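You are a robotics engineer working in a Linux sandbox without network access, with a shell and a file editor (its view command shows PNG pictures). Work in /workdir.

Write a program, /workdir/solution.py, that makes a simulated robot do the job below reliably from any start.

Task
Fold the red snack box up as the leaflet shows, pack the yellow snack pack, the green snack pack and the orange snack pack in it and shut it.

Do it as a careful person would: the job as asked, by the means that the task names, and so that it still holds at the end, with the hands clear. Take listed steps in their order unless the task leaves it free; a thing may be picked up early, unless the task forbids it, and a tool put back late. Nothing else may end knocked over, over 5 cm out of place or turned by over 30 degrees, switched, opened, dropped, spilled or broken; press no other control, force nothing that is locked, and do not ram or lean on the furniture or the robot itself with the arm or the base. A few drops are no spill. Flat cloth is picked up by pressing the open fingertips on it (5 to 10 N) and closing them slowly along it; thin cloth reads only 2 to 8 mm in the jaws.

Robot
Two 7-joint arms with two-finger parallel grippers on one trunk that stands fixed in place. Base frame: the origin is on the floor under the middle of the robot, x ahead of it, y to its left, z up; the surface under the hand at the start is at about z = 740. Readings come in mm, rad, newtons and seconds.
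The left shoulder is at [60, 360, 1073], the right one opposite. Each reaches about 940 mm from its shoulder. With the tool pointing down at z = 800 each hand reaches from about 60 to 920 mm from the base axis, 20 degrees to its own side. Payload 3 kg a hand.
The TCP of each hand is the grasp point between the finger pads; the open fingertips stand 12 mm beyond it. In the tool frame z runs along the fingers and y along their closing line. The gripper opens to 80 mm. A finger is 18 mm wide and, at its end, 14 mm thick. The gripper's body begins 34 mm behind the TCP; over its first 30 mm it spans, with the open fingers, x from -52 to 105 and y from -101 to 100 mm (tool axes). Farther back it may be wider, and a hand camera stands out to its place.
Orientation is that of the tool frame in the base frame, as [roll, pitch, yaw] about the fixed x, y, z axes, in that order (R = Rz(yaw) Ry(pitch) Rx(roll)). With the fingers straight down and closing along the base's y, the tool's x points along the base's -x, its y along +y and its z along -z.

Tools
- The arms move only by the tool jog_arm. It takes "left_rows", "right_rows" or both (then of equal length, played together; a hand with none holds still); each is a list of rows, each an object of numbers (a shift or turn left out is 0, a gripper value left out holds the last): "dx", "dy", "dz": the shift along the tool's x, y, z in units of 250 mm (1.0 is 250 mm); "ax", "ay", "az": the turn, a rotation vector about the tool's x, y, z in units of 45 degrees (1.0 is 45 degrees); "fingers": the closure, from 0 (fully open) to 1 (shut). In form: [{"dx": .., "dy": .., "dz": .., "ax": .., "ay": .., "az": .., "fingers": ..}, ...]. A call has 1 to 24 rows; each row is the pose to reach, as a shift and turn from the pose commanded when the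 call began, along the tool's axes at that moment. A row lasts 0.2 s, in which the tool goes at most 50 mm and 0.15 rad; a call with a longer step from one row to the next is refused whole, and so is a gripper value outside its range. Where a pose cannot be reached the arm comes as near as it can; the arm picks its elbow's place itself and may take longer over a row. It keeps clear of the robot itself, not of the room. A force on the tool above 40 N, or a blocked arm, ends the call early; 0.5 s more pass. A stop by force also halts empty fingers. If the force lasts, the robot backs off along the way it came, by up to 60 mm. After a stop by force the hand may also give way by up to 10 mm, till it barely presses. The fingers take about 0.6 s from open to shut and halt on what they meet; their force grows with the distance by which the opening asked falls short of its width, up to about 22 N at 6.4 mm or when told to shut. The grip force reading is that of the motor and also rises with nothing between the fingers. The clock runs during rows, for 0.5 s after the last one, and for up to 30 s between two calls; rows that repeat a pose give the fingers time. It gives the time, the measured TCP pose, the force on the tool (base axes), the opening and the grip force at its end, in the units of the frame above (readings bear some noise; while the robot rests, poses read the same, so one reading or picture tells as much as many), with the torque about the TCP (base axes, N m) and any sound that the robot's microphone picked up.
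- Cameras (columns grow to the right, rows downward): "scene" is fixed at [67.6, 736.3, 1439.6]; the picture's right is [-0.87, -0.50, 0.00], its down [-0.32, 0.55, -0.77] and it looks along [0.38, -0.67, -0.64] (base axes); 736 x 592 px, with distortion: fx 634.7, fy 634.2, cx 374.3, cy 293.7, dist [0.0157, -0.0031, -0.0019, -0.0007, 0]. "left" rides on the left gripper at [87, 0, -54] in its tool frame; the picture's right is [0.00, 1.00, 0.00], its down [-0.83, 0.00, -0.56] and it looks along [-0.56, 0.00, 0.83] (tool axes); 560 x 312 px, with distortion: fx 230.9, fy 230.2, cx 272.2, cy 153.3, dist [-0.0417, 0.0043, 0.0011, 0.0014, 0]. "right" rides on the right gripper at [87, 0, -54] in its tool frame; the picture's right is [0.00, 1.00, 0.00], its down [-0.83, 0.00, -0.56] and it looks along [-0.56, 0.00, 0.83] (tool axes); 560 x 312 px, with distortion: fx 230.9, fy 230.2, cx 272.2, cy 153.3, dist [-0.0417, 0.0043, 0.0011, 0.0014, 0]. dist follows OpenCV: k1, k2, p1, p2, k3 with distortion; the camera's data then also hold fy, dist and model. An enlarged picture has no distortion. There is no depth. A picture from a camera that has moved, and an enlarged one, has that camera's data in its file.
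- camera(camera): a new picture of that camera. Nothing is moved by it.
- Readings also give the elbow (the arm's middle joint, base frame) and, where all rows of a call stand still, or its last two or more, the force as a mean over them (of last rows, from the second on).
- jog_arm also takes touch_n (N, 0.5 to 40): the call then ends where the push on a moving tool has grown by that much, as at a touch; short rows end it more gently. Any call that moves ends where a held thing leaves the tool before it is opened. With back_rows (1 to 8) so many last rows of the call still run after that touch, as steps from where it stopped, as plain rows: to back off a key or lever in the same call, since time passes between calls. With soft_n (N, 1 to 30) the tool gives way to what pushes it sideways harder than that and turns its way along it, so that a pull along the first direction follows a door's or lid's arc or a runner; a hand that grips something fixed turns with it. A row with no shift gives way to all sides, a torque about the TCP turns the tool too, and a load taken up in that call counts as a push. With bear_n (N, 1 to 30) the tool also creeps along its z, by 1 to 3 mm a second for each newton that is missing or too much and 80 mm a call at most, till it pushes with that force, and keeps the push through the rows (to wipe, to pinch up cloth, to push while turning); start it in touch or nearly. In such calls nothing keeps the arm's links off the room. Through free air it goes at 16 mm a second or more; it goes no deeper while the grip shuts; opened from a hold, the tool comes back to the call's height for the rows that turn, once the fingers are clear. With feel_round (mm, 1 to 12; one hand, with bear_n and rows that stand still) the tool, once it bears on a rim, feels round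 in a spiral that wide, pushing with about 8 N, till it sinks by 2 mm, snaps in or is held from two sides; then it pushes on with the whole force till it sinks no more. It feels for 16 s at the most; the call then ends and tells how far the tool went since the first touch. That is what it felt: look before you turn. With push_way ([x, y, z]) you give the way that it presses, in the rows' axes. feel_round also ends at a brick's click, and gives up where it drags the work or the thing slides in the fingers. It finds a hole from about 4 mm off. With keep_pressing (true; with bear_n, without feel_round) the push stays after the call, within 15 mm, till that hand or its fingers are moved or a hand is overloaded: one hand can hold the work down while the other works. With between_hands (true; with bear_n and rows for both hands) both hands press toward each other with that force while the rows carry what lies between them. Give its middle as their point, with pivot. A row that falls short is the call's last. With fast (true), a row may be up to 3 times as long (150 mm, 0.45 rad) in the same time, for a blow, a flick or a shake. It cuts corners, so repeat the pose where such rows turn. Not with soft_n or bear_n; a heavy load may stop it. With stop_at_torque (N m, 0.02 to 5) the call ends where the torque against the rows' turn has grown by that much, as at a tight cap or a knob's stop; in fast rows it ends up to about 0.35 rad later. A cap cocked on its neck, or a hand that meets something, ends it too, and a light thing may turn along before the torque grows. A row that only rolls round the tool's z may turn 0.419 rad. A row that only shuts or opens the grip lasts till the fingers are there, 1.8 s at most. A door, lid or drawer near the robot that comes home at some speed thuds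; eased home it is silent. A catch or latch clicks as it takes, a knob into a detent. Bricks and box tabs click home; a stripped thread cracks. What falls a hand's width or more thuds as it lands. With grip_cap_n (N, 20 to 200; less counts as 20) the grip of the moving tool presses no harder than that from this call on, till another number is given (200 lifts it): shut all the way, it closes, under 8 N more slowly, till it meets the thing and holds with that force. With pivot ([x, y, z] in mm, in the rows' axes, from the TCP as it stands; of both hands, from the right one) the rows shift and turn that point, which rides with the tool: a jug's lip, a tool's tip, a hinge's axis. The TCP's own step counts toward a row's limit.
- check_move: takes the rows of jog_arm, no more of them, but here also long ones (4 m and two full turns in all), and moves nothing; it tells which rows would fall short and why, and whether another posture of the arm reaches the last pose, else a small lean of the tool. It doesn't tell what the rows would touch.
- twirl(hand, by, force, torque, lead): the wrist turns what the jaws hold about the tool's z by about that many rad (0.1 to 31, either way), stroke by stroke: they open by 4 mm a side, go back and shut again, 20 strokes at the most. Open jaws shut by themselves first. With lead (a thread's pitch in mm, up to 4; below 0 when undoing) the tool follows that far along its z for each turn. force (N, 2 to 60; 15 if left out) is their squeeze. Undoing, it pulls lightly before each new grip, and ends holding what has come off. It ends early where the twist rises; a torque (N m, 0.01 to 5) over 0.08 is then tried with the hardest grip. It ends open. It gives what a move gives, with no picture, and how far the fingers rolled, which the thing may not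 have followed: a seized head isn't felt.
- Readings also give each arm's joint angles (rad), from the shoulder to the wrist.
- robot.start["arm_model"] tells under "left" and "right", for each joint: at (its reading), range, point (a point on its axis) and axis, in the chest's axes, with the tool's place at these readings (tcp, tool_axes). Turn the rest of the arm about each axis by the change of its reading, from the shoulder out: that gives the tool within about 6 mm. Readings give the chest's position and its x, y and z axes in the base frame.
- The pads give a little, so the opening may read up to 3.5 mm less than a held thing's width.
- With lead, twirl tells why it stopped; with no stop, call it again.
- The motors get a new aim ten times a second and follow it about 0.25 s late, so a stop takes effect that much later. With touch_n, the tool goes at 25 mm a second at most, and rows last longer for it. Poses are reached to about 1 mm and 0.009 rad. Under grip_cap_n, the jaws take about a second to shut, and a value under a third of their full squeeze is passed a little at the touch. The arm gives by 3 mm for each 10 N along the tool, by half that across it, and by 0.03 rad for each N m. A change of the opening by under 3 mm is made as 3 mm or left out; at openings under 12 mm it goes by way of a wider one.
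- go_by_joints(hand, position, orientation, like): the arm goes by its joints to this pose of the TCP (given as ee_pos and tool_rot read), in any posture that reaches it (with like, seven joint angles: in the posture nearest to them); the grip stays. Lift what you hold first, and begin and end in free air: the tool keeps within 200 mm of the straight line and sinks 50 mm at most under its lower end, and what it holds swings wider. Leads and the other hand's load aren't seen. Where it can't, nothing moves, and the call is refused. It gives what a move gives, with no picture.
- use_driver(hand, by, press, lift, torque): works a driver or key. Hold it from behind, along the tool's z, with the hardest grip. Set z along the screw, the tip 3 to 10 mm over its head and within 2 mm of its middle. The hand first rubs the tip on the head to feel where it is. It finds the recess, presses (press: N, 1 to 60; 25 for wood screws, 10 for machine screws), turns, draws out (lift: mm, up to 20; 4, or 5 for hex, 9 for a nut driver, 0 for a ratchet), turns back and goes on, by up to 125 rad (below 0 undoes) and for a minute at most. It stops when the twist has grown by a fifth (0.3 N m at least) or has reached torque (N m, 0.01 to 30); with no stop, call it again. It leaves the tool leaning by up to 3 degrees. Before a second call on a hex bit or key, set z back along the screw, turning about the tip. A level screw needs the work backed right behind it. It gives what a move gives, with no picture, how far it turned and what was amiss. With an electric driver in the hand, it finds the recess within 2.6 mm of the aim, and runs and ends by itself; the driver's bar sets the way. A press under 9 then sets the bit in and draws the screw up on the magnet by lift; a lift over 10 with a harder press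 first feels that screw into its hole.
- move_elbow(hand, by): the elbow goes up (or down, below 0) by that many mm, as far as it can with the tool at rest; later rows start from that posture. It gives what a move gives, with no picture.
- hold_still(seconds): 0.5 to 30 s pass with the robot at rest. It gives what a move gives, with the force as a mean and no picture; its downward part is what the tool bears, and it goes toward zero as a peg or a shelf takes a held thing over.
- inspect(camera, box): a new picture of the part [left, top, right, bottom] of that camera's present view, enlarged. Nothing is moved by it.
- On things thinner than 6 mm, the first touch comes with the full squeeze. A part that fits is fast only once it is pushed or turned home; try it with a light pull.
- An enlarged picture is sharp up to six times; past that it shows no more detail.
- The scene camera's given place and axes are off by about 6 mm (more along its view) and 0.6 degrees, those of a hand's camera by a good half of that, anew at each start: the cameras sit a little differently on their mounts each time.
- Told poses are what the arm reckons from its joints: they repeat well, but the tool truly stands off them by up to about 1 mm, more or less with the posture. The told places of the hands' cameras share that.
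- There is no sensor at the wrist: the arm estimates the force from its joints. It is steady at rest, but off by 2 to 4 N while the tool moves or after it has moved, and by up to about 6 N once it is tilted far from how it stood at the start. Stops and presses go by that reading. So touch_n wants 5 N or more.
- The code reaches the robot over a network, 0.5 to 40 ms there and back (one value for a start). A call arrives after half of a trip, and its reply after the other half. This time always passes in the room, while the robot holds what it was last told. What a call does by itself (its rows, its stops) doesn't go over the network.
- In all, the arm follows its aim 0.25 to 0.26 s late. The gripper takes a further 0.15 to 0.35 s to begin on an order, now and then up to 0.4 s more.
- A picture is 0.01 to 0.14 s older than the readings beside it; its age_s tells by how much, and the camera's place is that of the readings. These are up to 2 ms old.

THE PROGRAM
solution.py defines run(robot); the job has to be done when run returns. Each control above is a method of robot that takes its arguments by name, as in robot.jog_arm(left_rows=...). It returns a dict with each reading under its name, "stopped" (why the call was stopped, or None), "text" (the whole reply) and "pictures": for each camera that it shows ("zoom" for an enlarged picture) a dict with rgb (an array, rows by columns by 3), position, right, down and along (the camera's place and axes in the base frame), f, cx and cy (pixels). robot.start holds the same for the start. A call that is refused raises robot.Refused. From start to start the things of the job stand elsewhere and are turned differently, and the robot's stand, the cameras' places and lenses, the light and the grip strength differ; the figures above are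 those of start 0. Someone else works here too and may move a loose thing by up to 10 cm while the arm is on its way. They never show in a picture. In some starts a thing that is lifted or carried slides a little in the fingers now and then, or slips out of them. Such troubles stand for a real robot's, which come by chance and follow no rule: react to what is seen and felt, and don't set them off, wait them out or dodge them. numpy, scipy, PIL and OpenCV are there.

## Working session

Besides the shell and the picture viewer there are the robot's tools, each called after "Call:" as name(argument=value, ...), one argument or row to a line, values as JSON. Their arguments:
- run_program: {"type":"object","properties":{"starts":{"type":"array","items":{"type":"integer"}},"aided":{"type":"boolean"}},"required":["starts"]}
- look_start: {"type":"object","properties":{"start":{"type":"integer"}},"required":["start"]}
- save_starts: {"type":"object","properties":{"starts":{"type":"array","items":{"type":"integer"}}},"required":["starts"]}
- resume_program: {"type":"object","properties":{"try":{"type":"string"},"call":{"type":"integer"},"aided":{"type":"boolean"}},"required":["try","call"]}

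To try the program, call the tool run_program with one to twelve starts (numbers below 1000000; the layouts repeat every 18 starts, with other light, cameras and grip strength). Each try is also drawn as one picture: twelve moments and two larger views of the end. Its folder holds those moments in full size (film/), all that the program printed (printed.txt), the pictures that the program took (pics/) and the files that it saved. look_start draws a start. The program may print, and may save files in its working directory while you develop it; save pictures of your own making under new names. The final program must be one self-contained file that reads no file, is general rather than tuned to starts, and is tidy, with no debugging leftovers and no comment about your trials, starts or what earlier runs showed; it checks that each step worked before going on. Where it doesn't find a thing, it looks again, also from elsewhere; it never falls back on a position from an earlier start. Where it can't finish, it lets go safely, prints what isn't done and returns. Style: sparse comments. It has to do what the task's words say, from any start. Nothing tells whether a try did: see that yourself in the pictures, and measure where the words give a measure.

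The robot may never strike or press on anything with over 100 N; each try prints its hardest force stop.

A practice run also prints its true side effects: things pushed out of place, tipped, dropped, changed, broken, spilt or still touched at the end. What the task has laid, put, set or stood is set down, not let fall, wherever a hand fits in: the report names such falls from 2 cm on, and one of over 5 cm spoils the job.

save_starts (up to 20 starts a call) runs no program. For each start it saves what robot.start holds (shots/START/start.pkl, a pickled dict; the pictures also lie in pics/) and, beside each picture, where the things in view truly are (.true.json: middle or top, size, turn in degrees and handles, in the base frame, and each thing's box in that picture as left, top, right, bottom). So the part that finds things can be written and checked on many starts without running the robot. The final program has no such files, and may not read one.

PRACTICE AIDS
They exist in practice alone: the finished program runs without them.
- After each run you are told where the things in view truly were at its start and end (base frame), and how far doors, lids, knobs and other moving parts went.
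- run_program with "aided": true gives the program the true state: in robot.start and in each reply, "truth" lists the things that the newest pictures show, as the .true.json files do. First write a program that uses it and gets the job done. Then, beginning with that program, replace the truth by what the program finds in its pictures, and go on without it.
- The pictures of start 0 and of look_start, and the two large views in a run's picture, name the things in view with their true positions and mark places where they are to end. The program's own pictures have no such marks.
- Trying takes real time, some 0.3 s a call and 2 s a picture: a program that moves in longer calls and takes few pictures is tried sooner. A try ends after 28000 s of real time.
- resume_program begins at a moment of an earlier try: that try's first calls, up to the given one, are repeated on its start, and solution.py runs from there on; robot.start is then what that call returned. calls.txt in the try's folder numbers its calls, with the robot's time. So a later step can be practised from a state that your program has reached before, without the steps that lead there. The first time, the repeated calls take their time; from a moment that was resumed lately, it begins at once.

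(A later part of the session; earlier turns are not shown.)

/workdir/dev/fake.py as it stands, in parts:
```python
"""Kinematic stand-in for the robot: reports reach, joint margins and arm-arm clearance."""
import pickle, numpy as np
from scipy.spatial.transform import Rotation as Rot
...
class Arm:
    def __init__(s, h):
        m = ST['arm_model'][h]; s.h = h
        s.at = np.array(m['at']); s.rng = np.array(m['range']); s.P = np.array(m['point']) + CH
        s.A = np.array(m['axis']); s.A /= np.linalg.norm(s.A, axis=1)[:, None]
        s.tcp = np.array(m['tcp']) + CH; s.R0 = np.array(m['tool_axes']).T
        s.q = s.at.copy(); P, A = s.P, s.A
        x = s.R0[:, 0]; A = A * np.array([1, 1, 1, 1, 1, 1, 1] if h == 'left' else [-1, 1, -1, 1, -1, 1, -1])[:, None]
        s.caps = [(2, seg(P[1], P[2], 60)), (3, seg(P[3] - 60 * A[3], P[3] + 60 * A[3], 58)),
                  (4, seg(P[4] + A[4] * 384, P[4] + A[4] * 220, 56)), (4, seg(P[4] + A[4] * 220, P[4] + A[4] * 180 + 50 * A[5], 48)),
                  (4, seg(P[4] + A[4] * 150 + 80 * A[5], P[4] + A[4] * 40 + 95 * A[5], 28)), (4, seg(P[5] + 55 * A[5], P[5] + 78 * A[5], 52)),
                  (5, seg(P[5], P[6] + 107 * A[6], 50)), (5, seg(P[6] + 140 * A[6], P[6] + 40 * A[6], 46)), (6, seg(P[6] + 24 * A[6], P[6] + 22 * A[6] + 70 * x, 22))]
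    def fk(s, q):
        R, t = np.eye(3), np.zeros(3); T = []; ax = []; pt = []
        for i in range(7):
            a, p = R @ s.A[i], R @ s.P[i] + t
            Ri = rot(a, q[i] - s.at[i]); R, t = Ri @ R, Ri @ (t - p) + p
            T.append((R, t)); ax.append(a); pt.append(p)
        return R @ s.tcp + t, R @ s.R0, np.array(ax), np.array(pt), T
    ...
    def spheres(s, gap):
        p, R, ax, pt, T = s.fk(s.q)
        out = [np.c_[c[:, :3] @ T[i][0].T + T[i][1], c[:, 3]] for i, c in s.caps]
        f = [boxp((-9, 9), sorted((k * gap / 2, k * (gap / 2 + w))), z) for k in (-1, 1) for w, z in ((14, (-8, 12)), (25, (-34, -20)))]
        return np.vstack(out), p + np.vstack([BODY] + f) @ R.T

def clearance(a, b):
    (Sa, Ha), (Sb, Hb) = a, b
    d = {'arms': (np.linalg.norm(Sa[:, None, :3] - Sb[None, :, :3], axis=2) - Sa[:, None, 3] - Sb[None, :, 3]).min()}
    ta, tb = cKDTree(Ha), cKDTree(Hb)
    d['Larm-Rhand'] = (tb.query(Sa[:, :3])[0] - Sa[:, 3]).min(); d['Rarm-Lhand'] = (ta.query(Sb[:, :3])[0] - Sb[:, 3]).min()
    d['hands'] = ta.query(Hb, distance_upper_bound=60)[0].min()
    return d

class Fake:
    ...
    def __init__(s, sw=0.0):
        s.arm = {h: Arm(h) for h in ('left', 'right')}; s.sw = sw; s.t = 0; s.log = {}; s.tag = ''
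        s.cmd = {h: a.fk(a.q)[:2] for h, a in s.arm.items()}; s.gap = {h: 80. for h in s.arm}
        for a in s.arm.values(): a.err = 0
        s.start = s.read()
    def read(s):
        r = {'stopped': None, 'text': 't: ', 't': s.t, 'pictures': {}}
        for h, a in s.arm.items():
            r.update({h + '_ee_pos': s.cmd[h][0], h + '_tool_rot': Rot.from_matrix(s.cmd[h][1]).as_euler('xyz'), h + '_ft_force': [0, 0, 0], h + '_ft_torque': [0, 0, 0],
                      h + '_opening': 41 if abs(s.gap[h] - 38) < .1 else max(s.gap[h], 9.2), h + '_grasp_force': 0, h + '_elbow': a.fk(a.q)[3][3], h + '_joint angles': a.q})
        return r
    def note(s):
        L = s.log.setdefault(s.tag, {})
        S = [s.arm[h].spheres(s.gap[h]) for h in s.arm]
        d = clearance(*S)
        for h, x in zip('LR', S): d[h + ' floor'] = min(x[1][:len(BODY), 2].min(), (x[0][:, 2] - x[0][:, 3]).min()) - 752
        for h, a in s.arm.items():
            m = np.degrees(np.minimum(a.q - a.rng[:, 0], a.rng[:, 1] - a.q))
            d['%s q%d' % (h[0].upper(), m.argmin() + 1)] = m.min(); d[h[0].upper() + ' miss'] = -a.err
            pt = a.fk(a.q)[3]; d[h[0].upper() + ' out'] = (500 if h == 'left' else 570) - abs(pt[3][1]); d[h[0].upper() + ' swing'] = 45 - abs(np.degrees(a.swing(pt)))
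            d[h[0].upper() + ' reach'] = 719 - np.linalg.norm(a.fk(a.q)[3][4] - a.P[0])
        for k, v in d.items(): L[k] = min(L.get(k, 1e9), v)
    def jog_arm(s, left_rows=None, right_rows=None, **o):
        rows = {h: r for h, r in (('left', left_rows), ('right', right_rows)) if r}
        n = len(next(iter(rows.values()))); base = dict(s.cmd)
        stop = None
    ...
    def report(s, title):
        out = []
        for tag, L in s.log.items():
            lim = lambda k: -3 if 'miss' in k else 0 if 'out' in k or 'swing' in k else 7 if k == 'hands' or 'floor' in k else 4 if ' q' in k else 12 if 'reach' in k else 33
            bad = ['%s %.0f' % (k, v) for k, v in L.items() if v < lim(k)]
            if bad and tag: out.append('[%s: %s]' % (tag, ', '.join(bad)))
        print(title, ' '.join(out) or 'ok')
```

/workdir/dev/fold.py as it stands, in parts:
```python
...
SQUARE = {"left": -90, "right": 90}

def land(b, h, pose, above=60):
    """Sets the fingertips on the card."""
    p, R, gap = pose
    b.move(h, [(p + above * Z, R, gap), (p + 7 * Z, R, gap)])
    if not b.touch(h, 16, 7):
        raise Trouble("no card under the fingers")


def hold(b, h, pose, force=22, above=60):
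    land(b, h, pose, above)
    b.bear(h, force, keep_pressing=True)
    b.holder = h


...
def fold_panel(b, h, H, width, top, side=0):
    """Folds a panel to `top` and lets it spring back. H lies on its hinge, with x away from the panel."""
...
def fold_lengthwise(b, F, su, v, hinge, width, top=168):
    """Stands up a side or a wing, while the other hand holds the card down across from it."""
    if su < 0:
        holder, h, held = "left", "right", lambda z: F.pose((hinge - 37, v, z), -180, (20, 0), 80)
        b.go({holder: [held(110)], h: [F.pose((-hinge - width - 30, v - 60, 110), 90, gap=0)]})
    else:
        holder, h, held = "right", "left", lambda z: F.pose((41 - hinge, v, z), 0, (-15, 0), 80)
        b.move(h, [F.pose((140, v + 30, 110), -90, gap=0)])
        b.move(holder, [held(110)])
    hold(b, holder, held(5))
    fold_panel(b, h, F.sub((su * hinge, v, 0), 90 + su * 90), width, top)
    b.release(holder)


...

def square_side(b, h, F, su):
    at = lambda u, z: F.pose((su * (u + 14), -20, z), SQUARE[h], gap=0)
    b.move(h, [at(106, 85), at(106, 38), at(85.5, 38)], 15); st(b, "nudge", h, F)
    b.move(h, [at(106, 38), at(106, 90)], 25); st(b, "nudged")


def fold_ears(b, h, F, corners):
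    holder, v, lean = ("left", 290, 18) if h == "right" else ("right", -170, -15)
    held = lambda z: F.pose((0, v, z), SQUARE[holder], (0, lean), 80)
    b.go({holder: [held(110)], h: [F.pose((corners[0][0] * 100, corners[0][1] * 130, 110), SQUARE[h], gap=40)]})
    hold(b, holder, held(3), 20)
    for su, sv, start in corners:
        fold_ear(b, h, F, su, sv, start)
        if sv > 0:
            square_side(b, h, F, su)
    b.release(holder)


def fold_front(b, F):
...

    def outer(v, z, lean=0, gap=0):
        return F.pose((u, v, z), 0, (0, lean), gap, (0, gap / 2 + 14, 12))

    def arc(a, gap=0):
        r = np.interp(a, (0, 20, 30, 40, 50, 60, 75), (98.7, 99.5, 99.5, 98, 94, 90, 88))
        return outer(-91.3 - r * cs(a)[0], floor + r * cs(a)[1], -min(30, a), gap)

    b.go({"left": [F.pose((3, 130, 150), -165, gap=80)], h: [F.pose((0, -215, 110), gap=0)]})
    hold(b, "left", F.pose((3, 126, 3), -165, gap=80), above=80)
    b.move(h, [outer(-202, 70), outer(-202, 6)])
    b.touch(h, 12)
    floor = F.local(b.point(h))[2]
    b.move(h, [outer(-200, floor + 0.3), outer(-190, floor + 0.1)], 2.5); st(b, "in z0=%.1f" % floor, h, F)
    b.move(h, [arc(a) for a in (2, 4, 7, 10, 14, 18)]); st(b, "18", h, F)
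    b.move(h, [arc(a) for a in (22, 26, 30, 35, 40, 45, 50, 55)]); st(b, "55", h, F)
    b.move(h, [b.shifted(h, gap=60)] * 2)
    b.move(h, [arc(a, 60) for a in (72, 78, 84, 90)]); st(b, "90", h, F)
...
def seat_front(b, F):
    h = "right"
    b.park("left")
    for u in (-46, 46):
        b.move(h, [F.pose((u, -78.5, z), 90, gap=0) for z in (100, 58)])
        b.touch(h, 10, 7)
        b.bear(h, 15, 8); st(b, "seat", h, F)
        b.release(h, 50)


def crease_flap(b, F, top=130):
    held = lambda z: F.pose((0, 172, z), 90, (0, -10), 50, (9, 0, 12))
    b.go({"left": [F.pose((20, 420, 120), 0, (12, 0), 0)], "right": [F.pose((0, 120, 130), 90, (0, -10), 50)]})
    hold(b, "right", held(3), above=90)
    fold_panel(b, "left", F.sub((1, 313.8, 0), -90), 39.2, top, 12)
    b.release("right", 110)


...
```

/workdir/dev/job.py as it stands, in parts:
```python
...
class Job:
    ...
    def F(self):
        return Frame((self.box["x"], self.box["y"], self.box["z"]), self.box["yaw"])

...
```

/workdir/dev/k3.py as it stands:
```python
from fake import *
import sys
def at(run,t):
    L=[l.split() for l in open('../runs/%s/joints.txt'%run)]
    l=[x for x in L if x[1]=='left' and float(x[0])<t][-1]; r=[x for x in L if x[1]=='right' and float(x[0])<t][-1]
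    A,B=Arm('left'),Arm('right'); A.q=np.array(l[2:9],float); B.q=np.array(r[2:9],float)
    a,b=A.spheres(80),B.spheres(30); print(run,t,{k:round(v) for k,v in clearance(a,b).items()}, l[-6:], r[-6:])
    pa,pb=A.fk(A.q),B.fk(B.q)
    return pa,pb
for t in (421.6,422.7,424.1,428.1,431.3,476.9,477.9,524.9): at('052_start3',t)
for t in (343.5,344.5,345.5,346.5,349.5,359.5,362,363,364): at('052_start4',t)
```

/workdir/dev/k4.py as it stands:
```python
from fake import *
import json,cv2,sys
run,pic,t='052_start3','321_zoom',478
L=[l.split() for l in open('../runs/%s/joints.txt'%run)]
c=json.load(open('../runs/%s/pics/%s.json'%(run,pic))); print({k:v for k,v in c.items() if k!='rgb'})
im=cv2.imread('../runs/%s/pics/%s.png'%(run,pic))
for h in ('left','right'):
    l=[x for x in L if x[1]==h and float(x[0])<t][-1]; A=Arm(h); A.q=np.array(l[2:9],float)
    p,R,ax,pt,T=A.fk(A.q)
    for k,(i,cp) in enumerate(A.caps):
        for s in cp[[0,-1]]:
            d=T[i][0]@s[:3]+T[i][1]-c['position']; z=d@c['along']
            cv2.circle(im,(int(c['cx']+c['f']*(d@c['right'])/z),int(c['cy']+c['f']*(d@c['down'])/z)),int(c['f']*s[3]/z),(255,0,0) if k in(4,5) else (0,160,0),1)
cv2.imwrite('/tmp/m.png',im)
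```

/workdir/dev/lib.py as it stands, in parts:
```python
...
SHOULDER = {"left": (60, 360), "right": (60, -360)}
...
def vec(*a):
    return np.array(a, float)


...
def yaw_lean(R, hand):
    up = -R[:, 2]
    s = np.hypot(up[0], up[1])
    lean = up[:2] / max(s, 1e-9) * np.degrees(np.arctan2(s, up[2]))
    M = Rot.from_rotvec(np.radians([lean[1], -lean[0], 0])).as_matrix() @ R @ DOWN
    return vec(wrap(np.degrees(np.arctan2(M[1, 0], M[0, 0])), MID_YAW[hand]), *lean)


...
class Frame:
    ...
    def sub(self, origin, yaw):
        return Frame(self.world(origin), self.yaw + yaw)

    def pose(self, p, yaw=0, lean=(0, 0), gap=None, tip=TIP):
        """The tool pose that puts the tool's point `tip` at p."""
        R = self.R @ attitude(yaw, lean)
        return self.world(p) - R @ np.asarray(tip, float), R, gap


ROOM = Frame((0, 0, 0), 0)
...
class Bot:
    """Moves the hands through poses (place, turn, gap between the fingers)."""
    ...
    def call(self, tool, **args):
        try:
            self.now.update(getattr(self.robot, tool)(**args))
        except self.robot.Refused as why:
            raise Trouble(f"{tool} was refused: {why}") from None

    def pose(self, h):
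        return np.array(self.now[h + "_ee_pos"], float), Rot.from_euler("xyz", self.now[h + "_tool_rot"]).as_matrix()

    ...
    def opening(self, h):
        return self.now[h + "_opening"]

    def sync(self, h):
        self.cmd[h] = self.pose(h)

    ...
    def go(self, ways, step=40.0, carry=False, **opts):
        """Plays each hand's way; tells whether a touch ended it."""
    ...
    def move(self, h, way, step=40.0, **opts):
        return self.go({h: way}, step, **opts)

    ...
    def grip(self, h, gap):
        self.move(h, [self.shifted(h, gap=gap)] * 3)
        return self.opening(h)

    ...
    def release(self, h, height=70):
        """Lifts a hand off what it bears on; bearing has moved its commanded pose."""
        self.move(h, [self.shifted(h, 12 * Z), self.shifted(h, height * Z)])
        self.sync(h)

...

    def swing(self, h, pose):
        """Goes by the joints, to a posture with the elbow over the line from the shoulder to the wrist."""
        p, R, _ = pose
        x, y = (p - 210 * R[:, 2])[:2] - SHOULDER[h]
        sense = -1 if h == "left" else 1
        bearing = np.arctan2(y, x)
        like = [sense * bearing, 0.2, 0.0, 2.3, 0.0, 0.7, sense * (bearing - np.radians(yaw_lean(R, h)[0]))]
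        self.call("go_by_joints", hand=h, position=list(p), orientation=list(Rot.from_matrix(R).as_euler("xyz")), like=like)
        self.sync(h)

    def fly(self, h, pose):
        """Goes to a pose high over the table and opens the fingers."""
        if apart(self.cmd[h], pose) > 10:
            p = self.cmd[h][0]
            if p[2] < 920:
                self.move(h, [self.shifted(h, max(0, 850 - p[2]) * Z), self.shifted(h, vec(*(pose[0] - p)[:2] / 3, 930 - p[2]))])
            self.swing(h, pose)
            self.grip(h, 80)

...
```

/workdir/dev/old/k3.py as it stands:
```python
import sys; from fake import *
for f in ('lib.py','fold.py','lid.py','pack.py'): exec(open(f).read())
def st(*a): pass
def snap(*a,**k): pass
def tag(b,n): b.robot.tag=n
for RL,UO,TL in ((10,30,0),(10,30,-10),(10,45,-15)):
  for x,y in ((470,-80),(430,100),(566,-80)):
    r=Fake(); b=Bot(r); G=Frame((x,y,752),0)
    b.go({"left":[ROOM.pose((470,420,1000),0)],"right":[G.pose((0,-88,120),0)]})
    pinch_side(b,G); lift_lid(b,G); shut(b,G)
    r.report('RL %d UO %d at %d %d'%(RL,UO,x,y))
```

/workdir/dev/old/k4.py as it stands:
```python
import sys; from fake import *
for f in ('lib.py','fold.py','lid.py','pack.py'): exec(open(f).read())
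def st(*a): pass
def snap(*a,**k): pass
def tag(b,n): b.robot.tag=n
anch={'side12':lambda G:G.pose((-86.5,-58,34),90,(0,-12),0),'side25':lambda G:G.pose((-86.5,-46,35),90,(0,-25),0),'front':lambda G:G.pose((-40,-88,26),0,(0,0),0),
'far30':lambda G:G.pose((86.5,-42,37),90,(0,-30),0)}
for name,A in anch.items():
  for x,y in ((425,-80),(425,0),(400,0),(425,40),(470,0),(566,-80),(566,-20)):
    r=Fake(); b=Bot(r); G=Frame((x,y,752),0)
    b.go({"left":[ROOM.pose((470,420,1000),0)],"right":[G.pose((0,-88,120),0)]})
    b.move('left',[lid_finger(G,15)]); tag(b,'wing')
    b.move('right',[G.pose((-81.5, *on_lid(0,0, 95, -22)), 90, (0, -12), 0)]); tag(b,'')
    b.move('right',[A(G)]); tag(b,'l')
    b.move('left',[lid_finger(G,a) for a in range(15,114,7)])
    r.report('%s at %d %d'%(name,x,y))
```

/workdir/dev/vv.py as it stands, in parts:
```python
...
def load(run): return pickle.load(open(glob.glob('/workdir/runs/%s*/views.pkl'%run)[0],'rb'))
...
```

View /tmp/m.png

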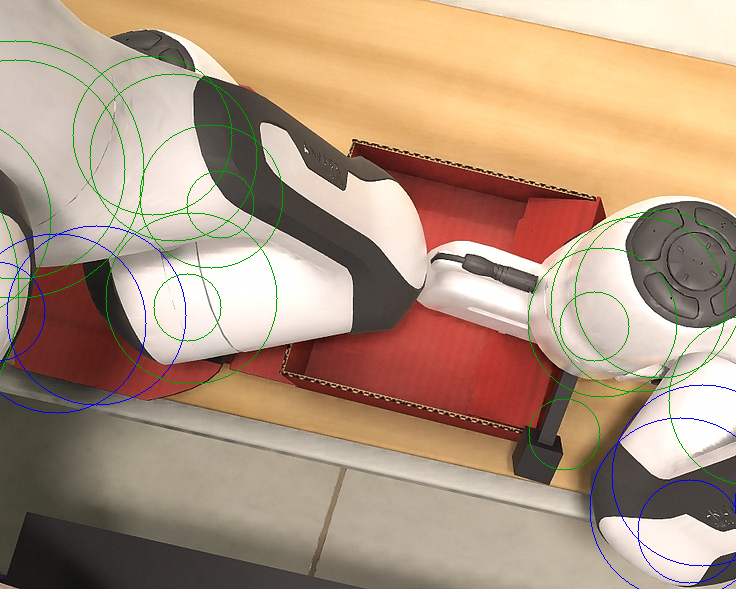

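```bash
cd /workdir/dev && sed -i "s/A = A \* np.array(\[1, 1, 1, 1, 1, 1, 1\] if h == 'left'/A = A * np.array([1, 1, 1, 1, 1, -1, 1] if h == 'left'/" fake.py && python3 k3.py | cut -c1-100 && time python3 k1.py 4 3 17 0
```

```text
052_start3 421.6 {'arms': 47, 'Larm-Rhand': 17, 'Rarm-Lhand': 106, 'hands': 17} ['392.700', '353.800
052_start3 422.7 {'arms': 32, 'Larm-Rhand': 30, 'Rarm-Lhand': 92, 'hands': 15} ['392.700', '353.800'
052_start3 424.1 {'arms': 3, 'Larm-Rhand': 48, 'Rarm-Lhand': 71, 'hands': 8} ['392.700', '353.800', 
052_start3 428.1 {'arms': 6, 'Larm-Rhand': 53, 'Rarm-Lhand': 72, 'hands': 11} ['392.700', '353.800',
052_start3 431.3 {'arms': 10, 'Larm-Rhand': 24, 'Rarm-Lhand': 86, 'hands': 11} ['392.700', '353.800'
052_start3 476.9 {'arms': 67, 'Larm-Rhand': 13, 'Rarm-Lhand': 128, 'hands': 29} ['391.300', '359.700
052_start3 477.9 {'arms': 67, 'Larm-Rhand': 14, 'Rarm-Lhand': 128, 'hands': 29} ['391.300', '359.700
052_start3 524.9 {'arms': 70, 'Larm-Rhand': 13, 'Rarm-Lhand': 134, 'hands': 34} ['394.200', '375.200
052_start4 343.5 {'arms': 181, 'Larm-Rhand': 91, 'Rarm-Lhand': 136, 'hands': 36} ['456.100', '189.70
052_start4 344.5 {'arms': 169, 'Larm-Rhand': 86, 'Rarm-Lhand': 124, 'hands': 25} ['456.100', '189.70
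052_start4 345.5 {'arms': 151, 'Larm-Rhand': 82, 'Rarm-Lhand': 106, 'hands': 17} ['456.100', '189.70
052_start4 346.5 {'arms': 137, 'Larm-Rhand': 77, 'Rarm-Lhand': 92, 'hands': 13} ['456.100', '189.700
052_start4 349.5 {'arms': 114, 'Larm-Rhand': 67, 'Rarm-Lhand': 74, 'hands': 8} ['456.100', '189.700'
052_start4 359.5 {'arms': 118, 'Larm-Rhand': 73, 'Rarm-Lhand': 78, 'hands': 14} ['456.100', '189.700
052_start4 362 {'arms': 118, 'Larm-Rhand': 73, 'Rarm-Lhand': 78, 'hands': 14} ['456.100', '189.700',
052_start4 363 {'arms': 123, 'Larm-Rhand': 70, 'Rarm-Lhand': 121, 'hands': 20} ['456.100', '189.700'
052_start4 364 {'arms': 100, 'Larm-Rhand': 83, 'Rarm-Lhand': 75, 'hands': 17} ['455.700', '189.800',
4 t=762 goal [425.  63. 752.] 0.0 [fold-sides/fold_lengthwise-1: Larm-Rhand 33] [fold-sides: Larm-Rhand 33] [fold-sides/fold_lengthwise1: arms 3] [fold-ears/fold_earsr: R q7 0] [fold-ears: arms 32] [fold-ears/fold_earsl: arms -11] [lock-wall/fold_front: hands 5] [lock-wall: hands 5] [pack-snacks: R q4 2] [fold-flap: Larm-Rhand 33] [fold-flap/fold_lengthwise-1: Larm-Rhand 18] [fold-flap/fold_lengthwise1: arms -9] [shut-lid/close_lid: arms 15]
17 t=792 goal [469. 270. 752.] 0.0 [fold-sides/fold_lengthwise1: arms 27] [fold-ears/fold_earsr: R q7 2] [fold-ears: L q4 3] [fold-ears/fold_earsl: L q4 0, L q7 0] [lock-wall/fold_front: arms 18, Larm-Rhand -20, hands 5] [lock-wall: hands 6] [fold-flap/fold_lengthwise-1: arms 30, Larm-Rhand 17] [fold-flap/fold_lengthwise1: arms -3] [shut-lid/close_lid: arms 21]
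3 t=813 goal [362. 221. 752.] 0.0 [draw-clear: L q4 4] [draw-clear/drag_blank: L q4 4] [fold-sides: Larm-Rhand 29] [fold-sides/fold_lengthwise1: arms 1] [fold-ears/fold_earsr: R q7 0] [lock-wall/fold_front: arms -11, Larm-Rhand -31, hands 5, L q4 2] [lock-wall: hands 5, L q4 2] [fold-flap: Larm-Rhand 13] [fold-flap/fold_lengthwise-1: Larm-Rhand 23] [fold-flap/fold_lengthwise1: arms -20] [shut-lid/close_lid: arms 14]
0 t=785 goal [375. 100. 752.] 0.0 [fold-sides/fold_lengthwise-1: arms 26] [fold-sides: Larm-Rhand 16] [fold-sides/fold_lengthwise1: arms -5, R q7 2] [fold-ears/fold_earsr: R q7 0] [fold-ears/fold_earsl: arms -23] [lock-wall/fold_front: Larm-Rhand 19, hands 5] [lock-wall: hands 5] [fold-flap: Larm-Rhand 14] [fold-flap/fold_lengthwise-1: arms 32, Larm-Rhand 20] [fold-flap/fold_lengthwise1: arms -18] [shut-lid/close_lid: arms 19]
real	0m14.839s
user	0m27.921s
sys	0m0.172s
```

```bash
cd /workdir/dev && cat > k5.py <<'E'
from fake import *
import sys,glob
for run in sys.argv[1:]:
  for d in sorted(glob.glob('../runs/%s*'%run)):
    A={h:Arm(h) for h in('left','right')}; got=set(); out=[]
    for l in open(d+'/joints.txt'):
        x=l.split(); A[x[1]].q=np.array(x[2:9],float); got.add(x[1])
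        if len(got)<2: continue
        if np.linalg.norm(A['left'].fk(A['left'].q)[0]-A['right'].fk(A['right'].q)[0])>450: continue
        c=clearance(A['left'].spheres(40),A['right'].spheres(40)); c.pop('hands')
        k=min(c,key=c.get)
        if c[k]<18: out.append('%s:%s %.0f'%(x[0].split('.')[0],k[:4],c[k]))
    print(d,' '.join(out))
E
python3 k5.py 052
```

```text
../runs/052_start3 124:arms -74 226:arms 11 419:Larm 18 420:Larm 13 421:Larm 17 424:arms 3 425:arms 7 428:arms 6 430:arms 7 431:arms 10 432:arms 10 475:Larm 16 476:Larm 13 477:Larm 14 479:Larm 14 480:Larm 14 523:Larm 12 524:Larm 13 525:Larm 13
../runs/052_start4 86:arms -61 152:arms 10 306:arms 16 587:Larm 18 589:Larm 17 644:arms 15 646:arms 14 647:arms 8 650:arms 1 730:Rarm -14
```

```bash
cd /workdir/dev && sed -i "s/12 if 'reach' in k else 33/12 if 'reach' in k else 3 if k == 'arms' else 20/" fake.py && sed -i 's/F.pose((3, 130, 150), -165, gap=80)/F.pose((15, 130, 150), -180, gap=80)/; s/F.pose((3, 126, 3), -165, gap=80)/F.pose((15, 128, 3), -180, gap=80)/' fold.py && time python3 k1.py $(seq 0 17) | sort -n
```

```text
0 t=786 goal [375. 100. 752.] 0.0 [fold-sides: Larm-Rhand 16] [fold-sides/fold_lengthwise1: arms -5, R q7 2] [fold-ears/fold_earsr: R q7 0] [fold-ears/fold_earsl: arms -23] [lock-wall/fold_front: Larm-Rhand 9] [fold-flap: Larm-Rhand 14] [fold-flap/fold_lengthwise1: arms -18]
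1 t=788 goal [366. 150. 752.] 0.0 [fold-sides: Larm-Rhand 18] [fold-sides/fold_lengthwise1: arms -5] [fold-ears/fold_earsr: R q7 0] [lock-wall/fold_front: Larm-Rhand -22] [fold-flap: Larm-Rhand 11] [fold-flap/fold_lengthwise1: arms -19, R q7 3]
2 t=815 goal [375. 230. 752.] 0.0 [find-blank: arms -1] [fold-ears/fold_earsr: R q7 0] [lock-wall/fold_front: arms -4, Larm-Rhand -31, L q7 0] [fold-flap: Larm-Rhand 19] [fold-flap/fold_lengthwise1: arms -16]
3 t=814 goal [362. 221. 752.] 0.0 [draw-clear: L q4 4] [draw-clear/drag_blank: L q4 4] [fold-sides/fold_lengthwise1: arms 1] [fold-ears/fold_earsr: R q7 0] [lock-wall/fold_front: arms -4, Larm-Rhand -31, L q4 4, L q7 0] [lock-wall: L q4 4] [fold-flap: Larm-Rhand 13] [fold-flap/fold_lengthwise1: arms -20]
4 t=763 goal [425.  63. 752.] 0.0 [fold-ears/fold_earsr: R q7 0] [fold-ears/fold_earsl: arms -11] [pack-snacks: R q4 2] [fold-flap/fold_lengthwise-1: Larm-Rhand 18] [fold-flap/fold_lengthwise1: arms -9]
5 t=766 goal [566. 162. 752.] 0.0 [find-blank: R reach 7] [fold-ears/fold_earsr: R q7 1] [pack-snacks/push_pack: R reach -0] [fold-flap/fold_lengthwise-1: Larm-Rhand 16]
6 t=762 goal [468.  97. 752.] 0.0 [fold-ears/fold_earsr: R q7 0] [fold-flap/fold_lengthwise-1: Larm-Rhand 17] [fold-flap/fold_lengthwise1: arms -3]
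7 t=787 goal [375. 150. 752.] 0.0 [fold-sides/fold_lengthwise1: arms -3] [fold-ears/fold_earsr: R q7 0] [lock-wall/fold_front: Larm-Rhand -18] [fold-flap: Larm-Rhand 14] [fold-flap/fold_lengthwise1: arms -18]
8 t=814 goal [416. 203. 752.] 0.0 [fold-ears/fold_earsr: R q7 0] [lock-wall/fold_front: Larm-Rhand -24] [fold-flap/fold_lengthwise-1: Larm-Rhand 19] [fold-flap/fold_lengthwise1: arms -11]
9 t=787 goal [375. 150. 752.] 0.0 [fold-sides/fold_lengthwise1: arms -3] [fold-ears/fold_earsr: R q7 0] [lock-wall/fold_front: Larm-Rhand -18] [pack-snacks: R q4 3] [fold-flap: Larm-Rhand 14] [fold-flap/fold_lengthwise1: arms -18]
10 t=787 goal [366. 163. 752.] 0.0 [fold-sides/fold_lengthwise1: arms -4] [fold-ears/fold_earsr: R q7 0] [lock-wall/fold_front: Larm-Rhand -27] [fold-flap: Larm-Rhand 11] [fold-flap/fold_lengthwise1: arms -19, R q7 3]
11 t=786 goal [375. 150. 752.] 0.0 [fold-sides/fold_lengthwise1: arms -3] [fold-ears/fold_earsr: R q7 0] [lock-wall/fold_front: Larm-Rhand -18] [pack-snacks: R q4 4] [fold-flap: Larm-Rhand 14] [fold-flap/fold_lengthwise1: arms -18]
12 t=785 goal [375. 113. 752.] 0.0 [fold-sides: Larm-Rhand 17] [fold-sides/fold_lengthwise1: arms -5, R q7 3] [fold-ears/fold_earsr: R q7 0] [fold-ears/fold_earsl: arms -14] [lock-wall/fold_front: Larm-Rhand 2] [pack-snacks: R q4 4] [fold-flap: Larm-Rhand 14] [fold-flap/fold_lengthwise1: arms -18]
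13 t=792 goal [424. 207. 752.] 0.0 [fold-ears/fold_earsr: R q7 0] [lock-wall/fold_front: Larm-Rhand -23] [fold-flap/fold_lengthwise-1: Larm-Rhand 19] [fold-flap/fold_lengthwise1: arms -9]
14 t=814 goal [375. 209. 752.] 0.0 [fold-sides/fold_lengthwise1: arms 2] [fold-ears/fold_earsr: R q7 0] [lock-wall/fold_front: arms -2, Larm-Rhand -32, L q7 2] [fold-flap: Larm-Rhand 14] [fold-flap/fold_lengthwise1: arms -18]
15 t=814 goal [375. 212. 752.] 0.0 [fold-sides/fold_lengthwise1: arms 3] [fold-ears/fold_earsr: R q7 0] [lock-wall/fold_front: arms -3, Larm-Rhand -32, L q7 1] [fold-flap: Larm-Rhand 19] [fold-flap/fold_lengthwise1: arms -16]
16 t=788 goal [375. 157. 752.] 0.0 [fold-sides/fold_lengthwise1: arms -3] [fold-ears/fold_earsr: R q7 0] [lock-wall/fold_front: Larm-Rhand -21] [fold-flap: Larm-Rhand 14] [fold-flap/fold_lengthwise1: arms -18]
17 t=793 goal [469. 270. 752.] 0.0 [fold-ears/fold_earsr: R q7 2] [fold-ears: L q4 3] [fold-ears/fold_earsl: L q4 0, L q7 0] [lock-wall/fold_front: Larm-Rhand -24] [fold-flap/fold_lengthwise-1: Larm-Rhand 17] [fold-flap/fold_lengthwise1: arms -3]
real	1m3.990s
user	2m3.974s
sys	0m0.104s
```

```bash
cd /workdir/dev && python3 - <<'E'
s=open('fake.py').read()
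s=s.replace("        for k, v in d.items(): L[k] = min(L.get(k, 1e9), v)\n","""        for k, v in d.items():
            if v < L.get(k, 1e9):
                L[k] = v; s.where[s.tag, k] = 't=%.0f ' % s.t + ' | '.join('%s tcp%s yaw%.0f elb%s wr%s q7=%.0f' % (h[0], f[0].round(), np.degrees(np.arctan2(-f[1][1, 0], -f[1][0, 0])), f[3][3].round(), f[3][4].round(), np.degrees(a.q[6])) for h, a in s.arm.items() for f in [a.fk(a.q)])
""").replace("s.log = {}; s.tag","s.log = {}; s.where = {}; s.tag")
s=s.replace("            if bad and tag: out.append('[%s: %s]' % (tag, ', '.join(bad)))","""            if bad and tag: out.append('[%s: %s]' % (tag, ', '.join(bad)))
            if os.environ.get('V'): out += ['\\n      %s %s\\n' % (k, s.where[tag, k]) for k, v in L.items() if v < lim(k) and tag and ' q' not in k]""").replace("import pickle,","import os, pickle,")
open('fake.py','w').write(s)
E
V=1 python3 k1.py 0
```

```text
0 t=786 goal [375. 100. 752.] 0.0 [fold-sides: Larm-Rhand 16] 
      Larm-Rhand t=124 l tcp[429. 100. 836.] yaw-180 elb[ 208.  280. 1353.] wr[ 423.  134. 1059.] q7=-157 | r tcp[363. -82. 943.] yaw9 elb[  72. -364. 1399.] wr[ 275. -153. 1138.] q7=66
 [fold-sides/fold_lengthwise1: arms -5, R q7 2] 
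      arms t=147 l tcp[500. 100. 800.] yaw-90 elb[ 235.  262. 1331.] wr[ 425.  147. 1007.] q7=-58 | r tcp[326. 100. 767.] yaw0 elb[ 263. -217. 1285.] wr[311.  21. 977.] q7=117
 [fold-ears/fold_earsr: R q7 0] [fold-ears/fold_earsl: arms -23] 
      arms t=292 l tcp[474.  80. 802.] yaw-90 elb[ 200.  221. 1333.] wr[ 393.  114. 1009.] q7=-67 | r tcp[375. -73. 766.] yaw90 elb[ 227. -248. 1330.] wr[293. -95. 974.] q7=-112
 [lock-wall/fold_front: Larm-Rhand 9] 
      Larm-Rhand t=347 l tcp[390. 228. 766.] yaw-180 elb[ 207.  277. 1352.] wr[302. 236. 973.] q7=-174 | r tcp[363.  16. 853.] yaw0 elb[ 180. -269. 1363.] wr[ 319.  -61. 1060.] q7=60
 [fold-flap: Larm-Rhand 14] 
      Larm-Rhand t=575 l tcp[424. 125. 836.] yaw180 elb[ 201.  287. 1359.] wr[ 417.  156. 1059.] q7=-160 | r tcp[367. -68. 943.] yaw9 elb[  81. -354. 1399.] wr[ 280. -139. 1138.] q7=67
 [fold-flap/fold_lengthwise1: arms -18] 
      arms t=598 l tcp[490. 125. 792.] yaw-90 elb[ 234.  269. 1334.] wr[414. 169. 999.] q7=-60 | r tcp[331. 125. 767.] yaw0 elb[ 259. -201. 1277.] wr[312.  45. 976.] q7=114
```

```bash
cd /workdir/dev && cp fold.py old/fold_ctx7.py && cp lib.py old/lib_ctx7.py && cp job.py old/job_ctx7.py && python3 - <<'E'
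s=open('lib.py').read()
s=s.replace('''    def swing(self, h, pose):
        """Goes by the joints, to a posture with the elbow over the line from the shoulder to the wrist."""''','''    def swing(self, h, pose, out=0.0):
        """Goes by the joints, to a posture with the elbow over the line from the shoulder to the wrist,
        or `out` of it: that turns the bulge of the forearm away from the other arm."""''')
s=s.replace("like = [sense * bearing, 0.2, 0.0, 2.3, 0.0, 0.7, sense * (bearing - np.radians(yaw_lean(R, h)[0]))]",
"like = [sense * bearing - out, 0.2 + 0.4 * out, out, 2.3, -0.7 * out, 0.7, sense * (bearing - np.radians(yaw_lean(R, h)[0])) + 0.7 * out]")
open('lib.py','w').write(s)
E
cat > k6.py <<'E'
from fake import *
exec(open('lib.py').read())
np.set_printoptions(precision=2,suppress=True)
for h,p,yaw in (('left',(390,350,900),0),('left',(390,350,900),-180),('left',(440,190,900),0),('right',(330,125,860),0),('right',(375,-70,860),90)):
  for out in (0,0.4,0.8,1.2):
    r=Fake(); b=Bot(r); b.swing(h,ROOM.pose(p,yaw),out); a=r.arm[h]; f=a.fk(a.q)
    print(h,p,yaw,out,a.q,f[3][3].round(),f[3][4].round(),round(np.degrees(a.swing(f[3]))))
E
python3 k6.py; python3 - <<'E'
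import pickle,glob
for s in range(18):
    try: print(s,pickle.load(open('/workdir/shots/%d/start.pkl'%s,'rb'))['pictures']['scene']['position'])
    except Exception as e: print(s,e)
E
```

```text
left (390, 350, 900) 0 0 [ 0.03 -0.36 -0.    2.93  0.    0.57  0.03] [  26.  361. 1398.] [ 302.  353. 1119.] 0
left (390, 350, 900) 0 0.4 [-0.33 -0.39  0.43  2.93  0.29  0.59 -0.17] [  24.  311. 1394.] [ 303.  335. 1119.] -9
left (390, 350, 900) 0 0.8 [-0.73 -0.51  0.9   2.9   0.65  0.69 -0.42] [  20.  238. 1374.] [ 310.  314. 1119.] -23
left (390, 350, 900) 0 1.2 [-2.12  0.73  1.96  2.86 -0.94  0.87  0.69] [  28.  560. 1329.] [ 322.  406. 1119.] 39
left (390, 350, 900) -180 0 [ 0.03 -0.36  0.    2.93  0.    0.57 -3.11] [  26.  361. 1398.] [ 302.  353. 1119.] 0
left (390, 350, 900) -180 0.4 [-0.33 -0.39  0.43  2.93  0.29  0.59 -3.31] [  24.  311. 1394.] [ 303.  335. 1119.] -9
left (390, 350, 900) -180 0.8 [-0.73 -0.51  0.9   2.9   0.65  0.69 -3.56] [  20.  238. 1374.] [ 310.  314. 1119.] -23
left (390, 350, 900) -180 1.2 [-2.11  0.73  1.96  2.86 -0.94  0.87 -2.46] [  28.  560. 1329.] [ 322.  406. 1119.] 39
left (440, 190, 900) 0 0 [ 0.42 -0.1   0.    2.67  0.    0.58  0.42] [ 105.  340. 1396.] [ 360.  226. 1119.] 0
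left (440, 190, 900) 0 0.4 [-0.06 -0.12  0.5   2.67  0.1   0.58  0.35] [  98.  323. 1395.] [ 357.  220. 1119.] -3
left (440, 190, 900) 0 0.8 [-0.67 -0.23  1.14  2.66  0.36  0.61  0.16] [  77.  278. 1389.] [ 353.  204. 1119.] -12
left (440, 190, 900) 0 1.2 [-1.35  0.57  1.69  2.61 -0.84  0.81  1.02] [ 175.  502. 1344.] [ 394.  265. 1119.] 33
right (330, 125, 860) 0 0 [ 1.06  0.33 -0.    2.21 -0.    0.61  1.06] [ 147. -203. 1346.] [ 287.   48. 1079.] 0
right (330, 125, 860) 0 0.4 [ 0.63  0.36  0.43  2.2  -0.25  0.63  1.24] [ 186. -226. 1343.] [ 301.   42. 1079.] 8
right (330, 125, 860) 0 0.8 [ 0.21  0.49  0.85  2.18 -0.58  0.71  1.45] [ 240. -258. 1325.] [ 320.   38. 1079.] 21
right (330, 125, 860) 0 1.2 [-0.04  0.73  1.13  2.14 -0.9   0.88  1.65] [ 300. -295. 1285.] [ 337.   37. 1079.] 37
right (375, -70, 860) 90 0 [ 0.74  0.04  0.    2.64 -0.    0.46 -0.83] [ 130. -296. 1386.] [ 310. -130. 1079.] 0
right (375, -70, 860) 90 0.4 [ 0.23  0.04  0.5   2.64 -0.05  0.46 -0.79] [ 135. -301. 1385.] [ 312. -132. 1079.] 1
right (375, -70, 860) 90 0.8 [-0.49  0.11  1.2   2.63 -0.23  0.48 -0.66] [ 155. -323. 1383.] [ 321. -140. 1079.] 6
right (375, -70, 860) 90 1.2 [-0.8   0.54  1.43  2.57 -0.9   0.7  -0.2 ] [ 239. -426. 1338.] [ 358. -156. 1079.] 31
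0 [  67.6  736.3 1439.6]
1 [ -30.6  745.1 1355. ]
2 [ -29.4  910.1 1370.5]
3 [ 145.3  -25.3 1805.9]
4 [ 200.7  723.2 1452.8]
5 [ 298.7  756.8 1536.3]
6 [  85.3 -950.4 1504.3]
7 [ -63.1 -248.3 1528.8]
8 [ 101.7 -564.8 1343.5]
9 [   9.8  782.1 1490.5]
10 [   6.6  691.6 1508. ]
11 [  79.3  725.4 1520.3]
12 [ 154.6 -169.3 1749.5]
13 [ 188.5  853.9 1494.8]
14 [-148.5 -265.7 1532. ]
15 [ 329.8 -579.5 1421.9]
16 [ 200.1  781.4 1501.1]
17 [ -31.9 -244.5 1485.7]
```

```bash
cd /workdir/dev && python3 - <<'E'
s=open('lib.py').read()
a=s.index("    def swing(self"); b=s.index("    def fly(self")
s=s[:a]+'''    def swing(self, h, pose, out=False):
        """Goes by the joints, to a posture with the elbow over the line from the shoulder to the wrist,
        or further out: that turns the bulge of the forearm away from the other arm."""
        p, R, _ = pose
        x, y = (p - 210 * R[:, 2])[:2] - SHOULDER[h]
        sense = -1 if h == "left" else 1
        bearing = np.arctan2(y, x)
        like = vec(sense * bearing, 0.2, 0, 2.3, 0, 0.7, sense * (bearing - np.radians(yaw_lean(R, h)[0])))
        if out:
            twist = np.interp(np.hypot(x, y), (330, 450, 600), (2.1, 1.5, 0.8))
            like += (-twist, 0.3, twist, 0.2, -0.7, 0, 0.5)
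        self.call("go_by_joints", hand=h, position=list(p), orientation=list(Rot.from_matrix(R).as_euler("xyz")), like=list(like))
        self.sync(h)

'''+s[b:]
open('lib.py','w').write(s)
E
cat > k6.py <<'E'
from fake import *
exec(open('lib.py').read())
np.set_printoptions(precision=2,suppress=True)
for h,p,yaw in (('left',(390,350,900),0),('left',(390,350,900),-180),('left',(390,270,900),-180),('left',(440,190,900),-180),('left',(580,290,900),-180),('right',(330,125,860),0),('right',(375,-70,860),90),('right',(520,160,860),0)):
  for out in (1,):
    r=Fake(); b=Bot(r); b.swing(h,ROOM.pose(p,yaw),out); a=r.arm[h]; f=a.fk(a.q)
    print(h,p,yaw,out,a.q,f[3][3].round(),f[3][4].round(),round(np.degrees(a.swing(f[3]))))
    b.move(h,[ROOM.pose((*p[:2],755),yaw)]); f=a.fk(a.q)
    print('       ',a.q,f[3][3].round(),f[3][4].round(),round(np.degrees(a.swing(f[3]))))
E
python3 k6.py
```

```text
left (390, 350, 900) 0 1 [-2.24  0.59  2.11  2.88 -0.78  0.75  0.57] [  28.  515. 1359.] [ 316.  398. 1119.] 29Traceback (most recent call last):
  File "/workdir/dev/k6.py", line 8, in <module>
    b.move(h,[ROOM.pose((*p[:2],755),yaw)]); f=a.fk(a.q)
    ~~~~~~^^^^^^^^^^^^^^^^^^^^^^^^^^^^^^^^^
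  File "<string>", line 164, in move
  File "<string>", line 146, in go
AttributeError: 'Bot' object has no attribute 'trace'
```

```bash
cd /workdir/dev && sed -i 's/^np.set_printoptions(precision=2,suppress=True)/np.set_printoptions(precision=2,suppress=True); Bot.trace=lambda *a:None/' k6.py && python3 k6.py
```

```text
left (390, 350, 900) 0 1 [-2.24  0.59  2.11  2.88 -0.78  0.75  0.57] [  28.  515. 1359.] [ 316.  398. 1119.] 29
        [-0.8   0.35  0.55  2.77 -1.21  0.19  0.92] [ 213.  456. 1345.] [337. 420. 974.] 11
left (390, 350, 900) -180 1 [-2.24  0.59  2.11  2.88 -0.78  0.75 -2.57] [  28.  515. 1359.] [ 316.  398. 1119.] 29
        [-0.8   0.35  0.55  2.77 -1.21  0.19 -2.22] [ 213.  456. 1345.] [337. 420. 974.] 11
left (390, 270, 900) -180 1 [-1.94  0.57  2.06  2.85 -0.78  0.75 -2.33] [  78.  516. 1359.] [ 329.  334. 1119.] 29
        [-0.63  0.39  0.62  2.73 -1.2   0.24 -1.99] [ 235.  428. 1340.] [354. 350. 974.] 13
left (440, 190, 900) -180 1 [-1.39  0.48  1.73  2.62 -0.74  0.75 -2.19] [ 165.  477. 1359.] [ 389.  261. 1119.] 27
        [-0.61  0.59  0.82  2.52 -1.17  0.46 -1.89] [ 277.  437. 1304.] [412. 273. 974.] 25
left (580, 290, 900) -180 1 [-1.06  0.47  1.2   2.27 -0.64  0.8  -2.57] [ 211.  471. 1341.] [ 506.  338. 1119.] 25
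        [-0.72  0.75  0.77  2.2  -0.99  0.6  -2.34] [ 292.  487. 1265.] [519. 353. 974.] 29
right (330, 125, 860) 0 1 [ 0.11  0.57  0.96  2.16 -0.7   0.76  1.53] [ 261. -271. 1314.] [ 326.   37. 1079.] 26
        [ 0.29  0.77  0.72  2.1  -0.91  0.62  1.66] [ 298. -232. 1257.] [338.  37. 974.] 28
right (375, -70, 860) 90 1 [-0.77  0.43  1.41  2.59 -0.77  0.63 -0.28] [ 219. -401. 1355.] [ 350. -155. 1079.] 24
        [-0.28  0.62  0.83  2.49 -1.16  0.48 -0.01] [ 296. -365. 1299.] [ 374. -158.  974.] 26
right (520, 160, 860) 0 1 [ 0.26  0.84  0.73  1.58 -0.64  0.98  1.2 ] [ 312. -235. 1238.] [ 488.   78. 1079.] 30
        [ 0.33  1.02  0.63  1.53 -0.73  0.85  1.24] [ 331. -215. 1183.] [491.  77. 974.] 31
```

```bash
cd /workdir/dev && python3 - <<'E'
s=open('lib.py').read()
s=s.replace("like += (-twist, 0.3, twist, 0.2, -0.7, 0, 0.5)","like += (-twist, 0.25, twist, 0.2, -0.6, 0, 0.4)")
s=s.replace('''    def fly(self, h, pose):
        """Goes to a pose high over the table and opens the fingers."""''','''    def fly(self, h, pose, out=False):
        """Goes to a pose high over the table and opens the fingers."""''').replace('''            self.swing(h, pose)
            self.grip(h, 80)''','''            self.swing(h, pose, out)
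            if self.opening(h) < 78:
                self.grip(h, 80)''')
open('lib.py','w').write(s)
s=open('fold.py').read()
s=s.replace('''def hold(b, h, pose, force=22, above=60):
    land(b, h, pose, above)
''','''def hold(b, h, pose, force=22):
    b.fly(h, (pose[0] + 140 * Z, *pose[1:]), out=True)
    land(b, h, pose)
''').replace('''def land(b, h, pose, above=60):''','''def land(b, h, pose):''').replace("(p + above * Z, R, gap)","(p + 70 * Z, R, gap)")
s=s.replace('''        holder, h, held = "left", "right", lambda z: F.pose((hinge - 37, v, z), -180, (20, 0), 80)
        b.go({holder: [held(110)], h: [F.pose((-hinge - width - 30, v - 60, 110), 90, gap=0)]})
    else:
        holder, h, held = "right", "left", lambda z: F.pose((41 - hinge, v, z), 0, (-15, 0), 80)
        b.move(h, [F.pose((140, v + 30, 110), -90, gap=0)])
        b.move(holder, [held(110)])
    hold(b, holder, held(5))
    fold_panel(b, h, F.sub((su * hinge, v, 0), 90 + su * 90), width, top)
    b.release(holder)
''','''        h = "right"
        hold(b, "left", F.pose((hinge - 37, v, 5), -180, (20, 0), 80))
        b.move(h, [F.pose((-hinge - width - 30, v - 60, 110), 90, gap=0)])
    else:
        h = "left"
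        b.move(h, [F.pose((140, v + 30, 110), -90, gap=0)])
        hold(b, "right", F.pose((41 - hinge, v, 5), 0, (-15, 0), 80))
    fold_panel(b, h, F.sub((su * hinge, v, 0), 90 + su * 90), width, top)
    b.release(b.holder)
''')
s=s.replace('''    holder, v, lean = ("left", 290, 18) if h == "right" else ("right", -170, -15)
    held = lambda z: F.pose((0, v, z), SQUARE[holder], (0, lean), 80)
    b.go({holder: [held(110)], h: [F.pose((corners[0][0] * 100, corners[0][1] * 130, 110), SQUARE[h], gap=40)]})
    hold(b, holder, held(3), 20)
''','''    ready = F.pose((corners[0][0] * 100, corners[0][1] * 130, 110), SQUARE[h], gap=40)
    if h == "right":
        hold(b, "left", F.pose((0, 290, 3), -90, (0, 18), 80), 20)
        b.move(h, [ready])
    else:
        b.move(h, [ready])
        hold(b, "right", F.pose((0, -170, 3), 90, (0, -15), 80), 20)
''').replace('''            square_side(b, h, F, su)
    b.release(holder)''','''            square_side(b, h, F, su)
    b.release(b.holder)''')
s=s.replace('''    b.go({"left": [F.pose((15, 130, 150), -180, gap=80)], h: [F.pose((0, -215, 110), gap=0)]})
    hold(b, "left", F.pose((15, 128, 3), -180, gap=80), above=80)
    b.move(h, [outer(-202, 70), outer(-202, 6)])''','''    hold(b, "left", F.pose((15, 128, 3), -180, gap=80))
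    b.move(h, [outer(-202, 110), outer(-202, 6)])''')
s=s.replace('''    held = lambda z: F.pose((0, 172, z), 90, (0, -10), 50, (9, 0, 12))
    b.go({"left": [F.pose((20, 420, 120), 0, (12, 0), 0)], "right": [F.pose((0, 120, 130), 90, (0, -10), 50)]})
    hold(b, "right", held(3), above=90)
''','''    b.move("left", [F.pose((20, 420, 120), 0, (12, 0), 0)])
    hold(b, "right", F.pose((0, 172, 3), 90, (0, -10), 50, (9, 0, 12)))
''')
open('fold.py','w').write(s)
E
V=1 python3 k1.py 0 3
```

```text
0 t=754 goal [375. 100. 752.] 0.0 [fold-sides/fold_lengthwise1: arms -17, R q7 1] 
      arms t=119 l tcp[515. 130. 874.] yaw-90 elb[ 194.  295. 1364.] wr[ 437.  170. 1081.] q7=-63 | r tcp[383.  27. 903.] yaw11 elb[ 179. -291. 1369.] wr[ 322.  -31. 1112.] q7=76
 [fold-ears/fold_earsr: L out -36, R q7 0] 
      L out t=166 l tcp[364. 353. 865.] yaw-75 elb[  67.  536. 1348.] wr[ 327.  437. 1071.] q7=-70 | r tcp[ 440. -360. 1012.] yaw60 elb[   0. -360. 1394.] wr[ 352. -360. 1219.] q7=-60
 [fold-ears: L out -19] 
      L out t=243 l tcp[387. 296. 930.] yaw-90 elb[  20.  519. 1355.] wr[ 303.  384. 1119.] q7=-73 | r tcp[ 440. -360. 1012.] yaw60 elb[   0. -360. 1394.] wr[ 352. -360. 1219.] q7=-60
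 [fold-flap/fold_lengthwise1: arms -23, R q7 3] 
      arms t=560 l tcp[515. 155. 874.] yaw-90 elb[ 190.  302. 1367.] wr[ 435.  191. 1081.] q7=-65 | r tcp[390.  49. 907.] yaw11 elb[ 188. -280. 1363.] wr[ 329.  -10. 1115.] q7=76

3 t=779 goal [362. 221. 752.] 0.0 [draw-clear: L q4 4] [draw-clear/drag_blank: L q4 4] [fold-sides/fold_lengthwise1: arms -33, Larm-Rhand 4] 
      arms t=120 l tcp[502. 251. 874.] yaw-90 elb[ 169.  331. 1380.] wr[ 416.  271. 1081.] q7=-77 | r tcp[387. 141. 921.] yaw11 elb[ 200. -231. 1339.] wr[ 326.   75. 1128.] q7=76
 
      Larm-Rhand t=120 l tcp[502. 251. 874.] yaw-90 elb[ 169.  331. 1380.] wr[ 416.  271. 1081.] q7=-77 | r tcp[387. 141. 921.] yaw11 elb[ 200. -231. 1339.] wr[ 326.   75. 1128.] q7=76
 [fold-ears/fold_earsr: L out -76, R q7 0] 
      L out t=168 l tcp[362. 515. 766.] yaw-90 elb[  93.  576. 1316.] wr[276. 560. 969.] q7=-103 | r tcp[ 440. -360. 1012.] yaw60 elb[   0. -360. 1394.] wr[ 352. -360. 1219.] q7=-60
 [fold-ears: L out -30] 
      L out t=239 l tcp[362. 515. 836.] yaw-90 elb[  38.  530. 1351.] wr[ 278.  552. 1041.] q7=-108 | r tcp[242. 201. 854.] yaw90 elb[ 106. -154. 1323.] wr[ 209.  120. 1061.] q7=-22
 [lock-wall/fold_front: L out -6, L q7 3] 
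      L out t=299 l tcp[377. 349. 907.] yaw180 elb[  19.  506. 1362.] wr[ 302.  396. 1114.] q7=-148 | r tcp[ 440. -360. 1012.] yaw60 elb[   0. -360. 1394.] wr[ 352. -360. 1219.] q7=-60
 [lock-wall: L q7 3] [fold-flap/fold_lengthwise1: arms -28, Larm-Rhand 19, R q7 3] 
      arms t=586 l tcp[502. 178. 874.] yaw-90 elb[ 178.  310. 1373.] wr[ 420.  211. 1081.] q7=-68 | r tcp[382.  72. 910.] yaw11 elb[ 189. -269. 1359.] wr[ 322.   11. 1118.] q7=77
 
      Larm-Rhand t=586 l tcp[502. 178. 874.] yaw-90 elb[ 178.  310. 1373.] wr[ 420.  211. 1081.] q7=-68 | r tcp[382.  72. 910.] yaw11 elb[ 189. -269. 1359.] wr[ 322.   11. 1118.] q7=77
```

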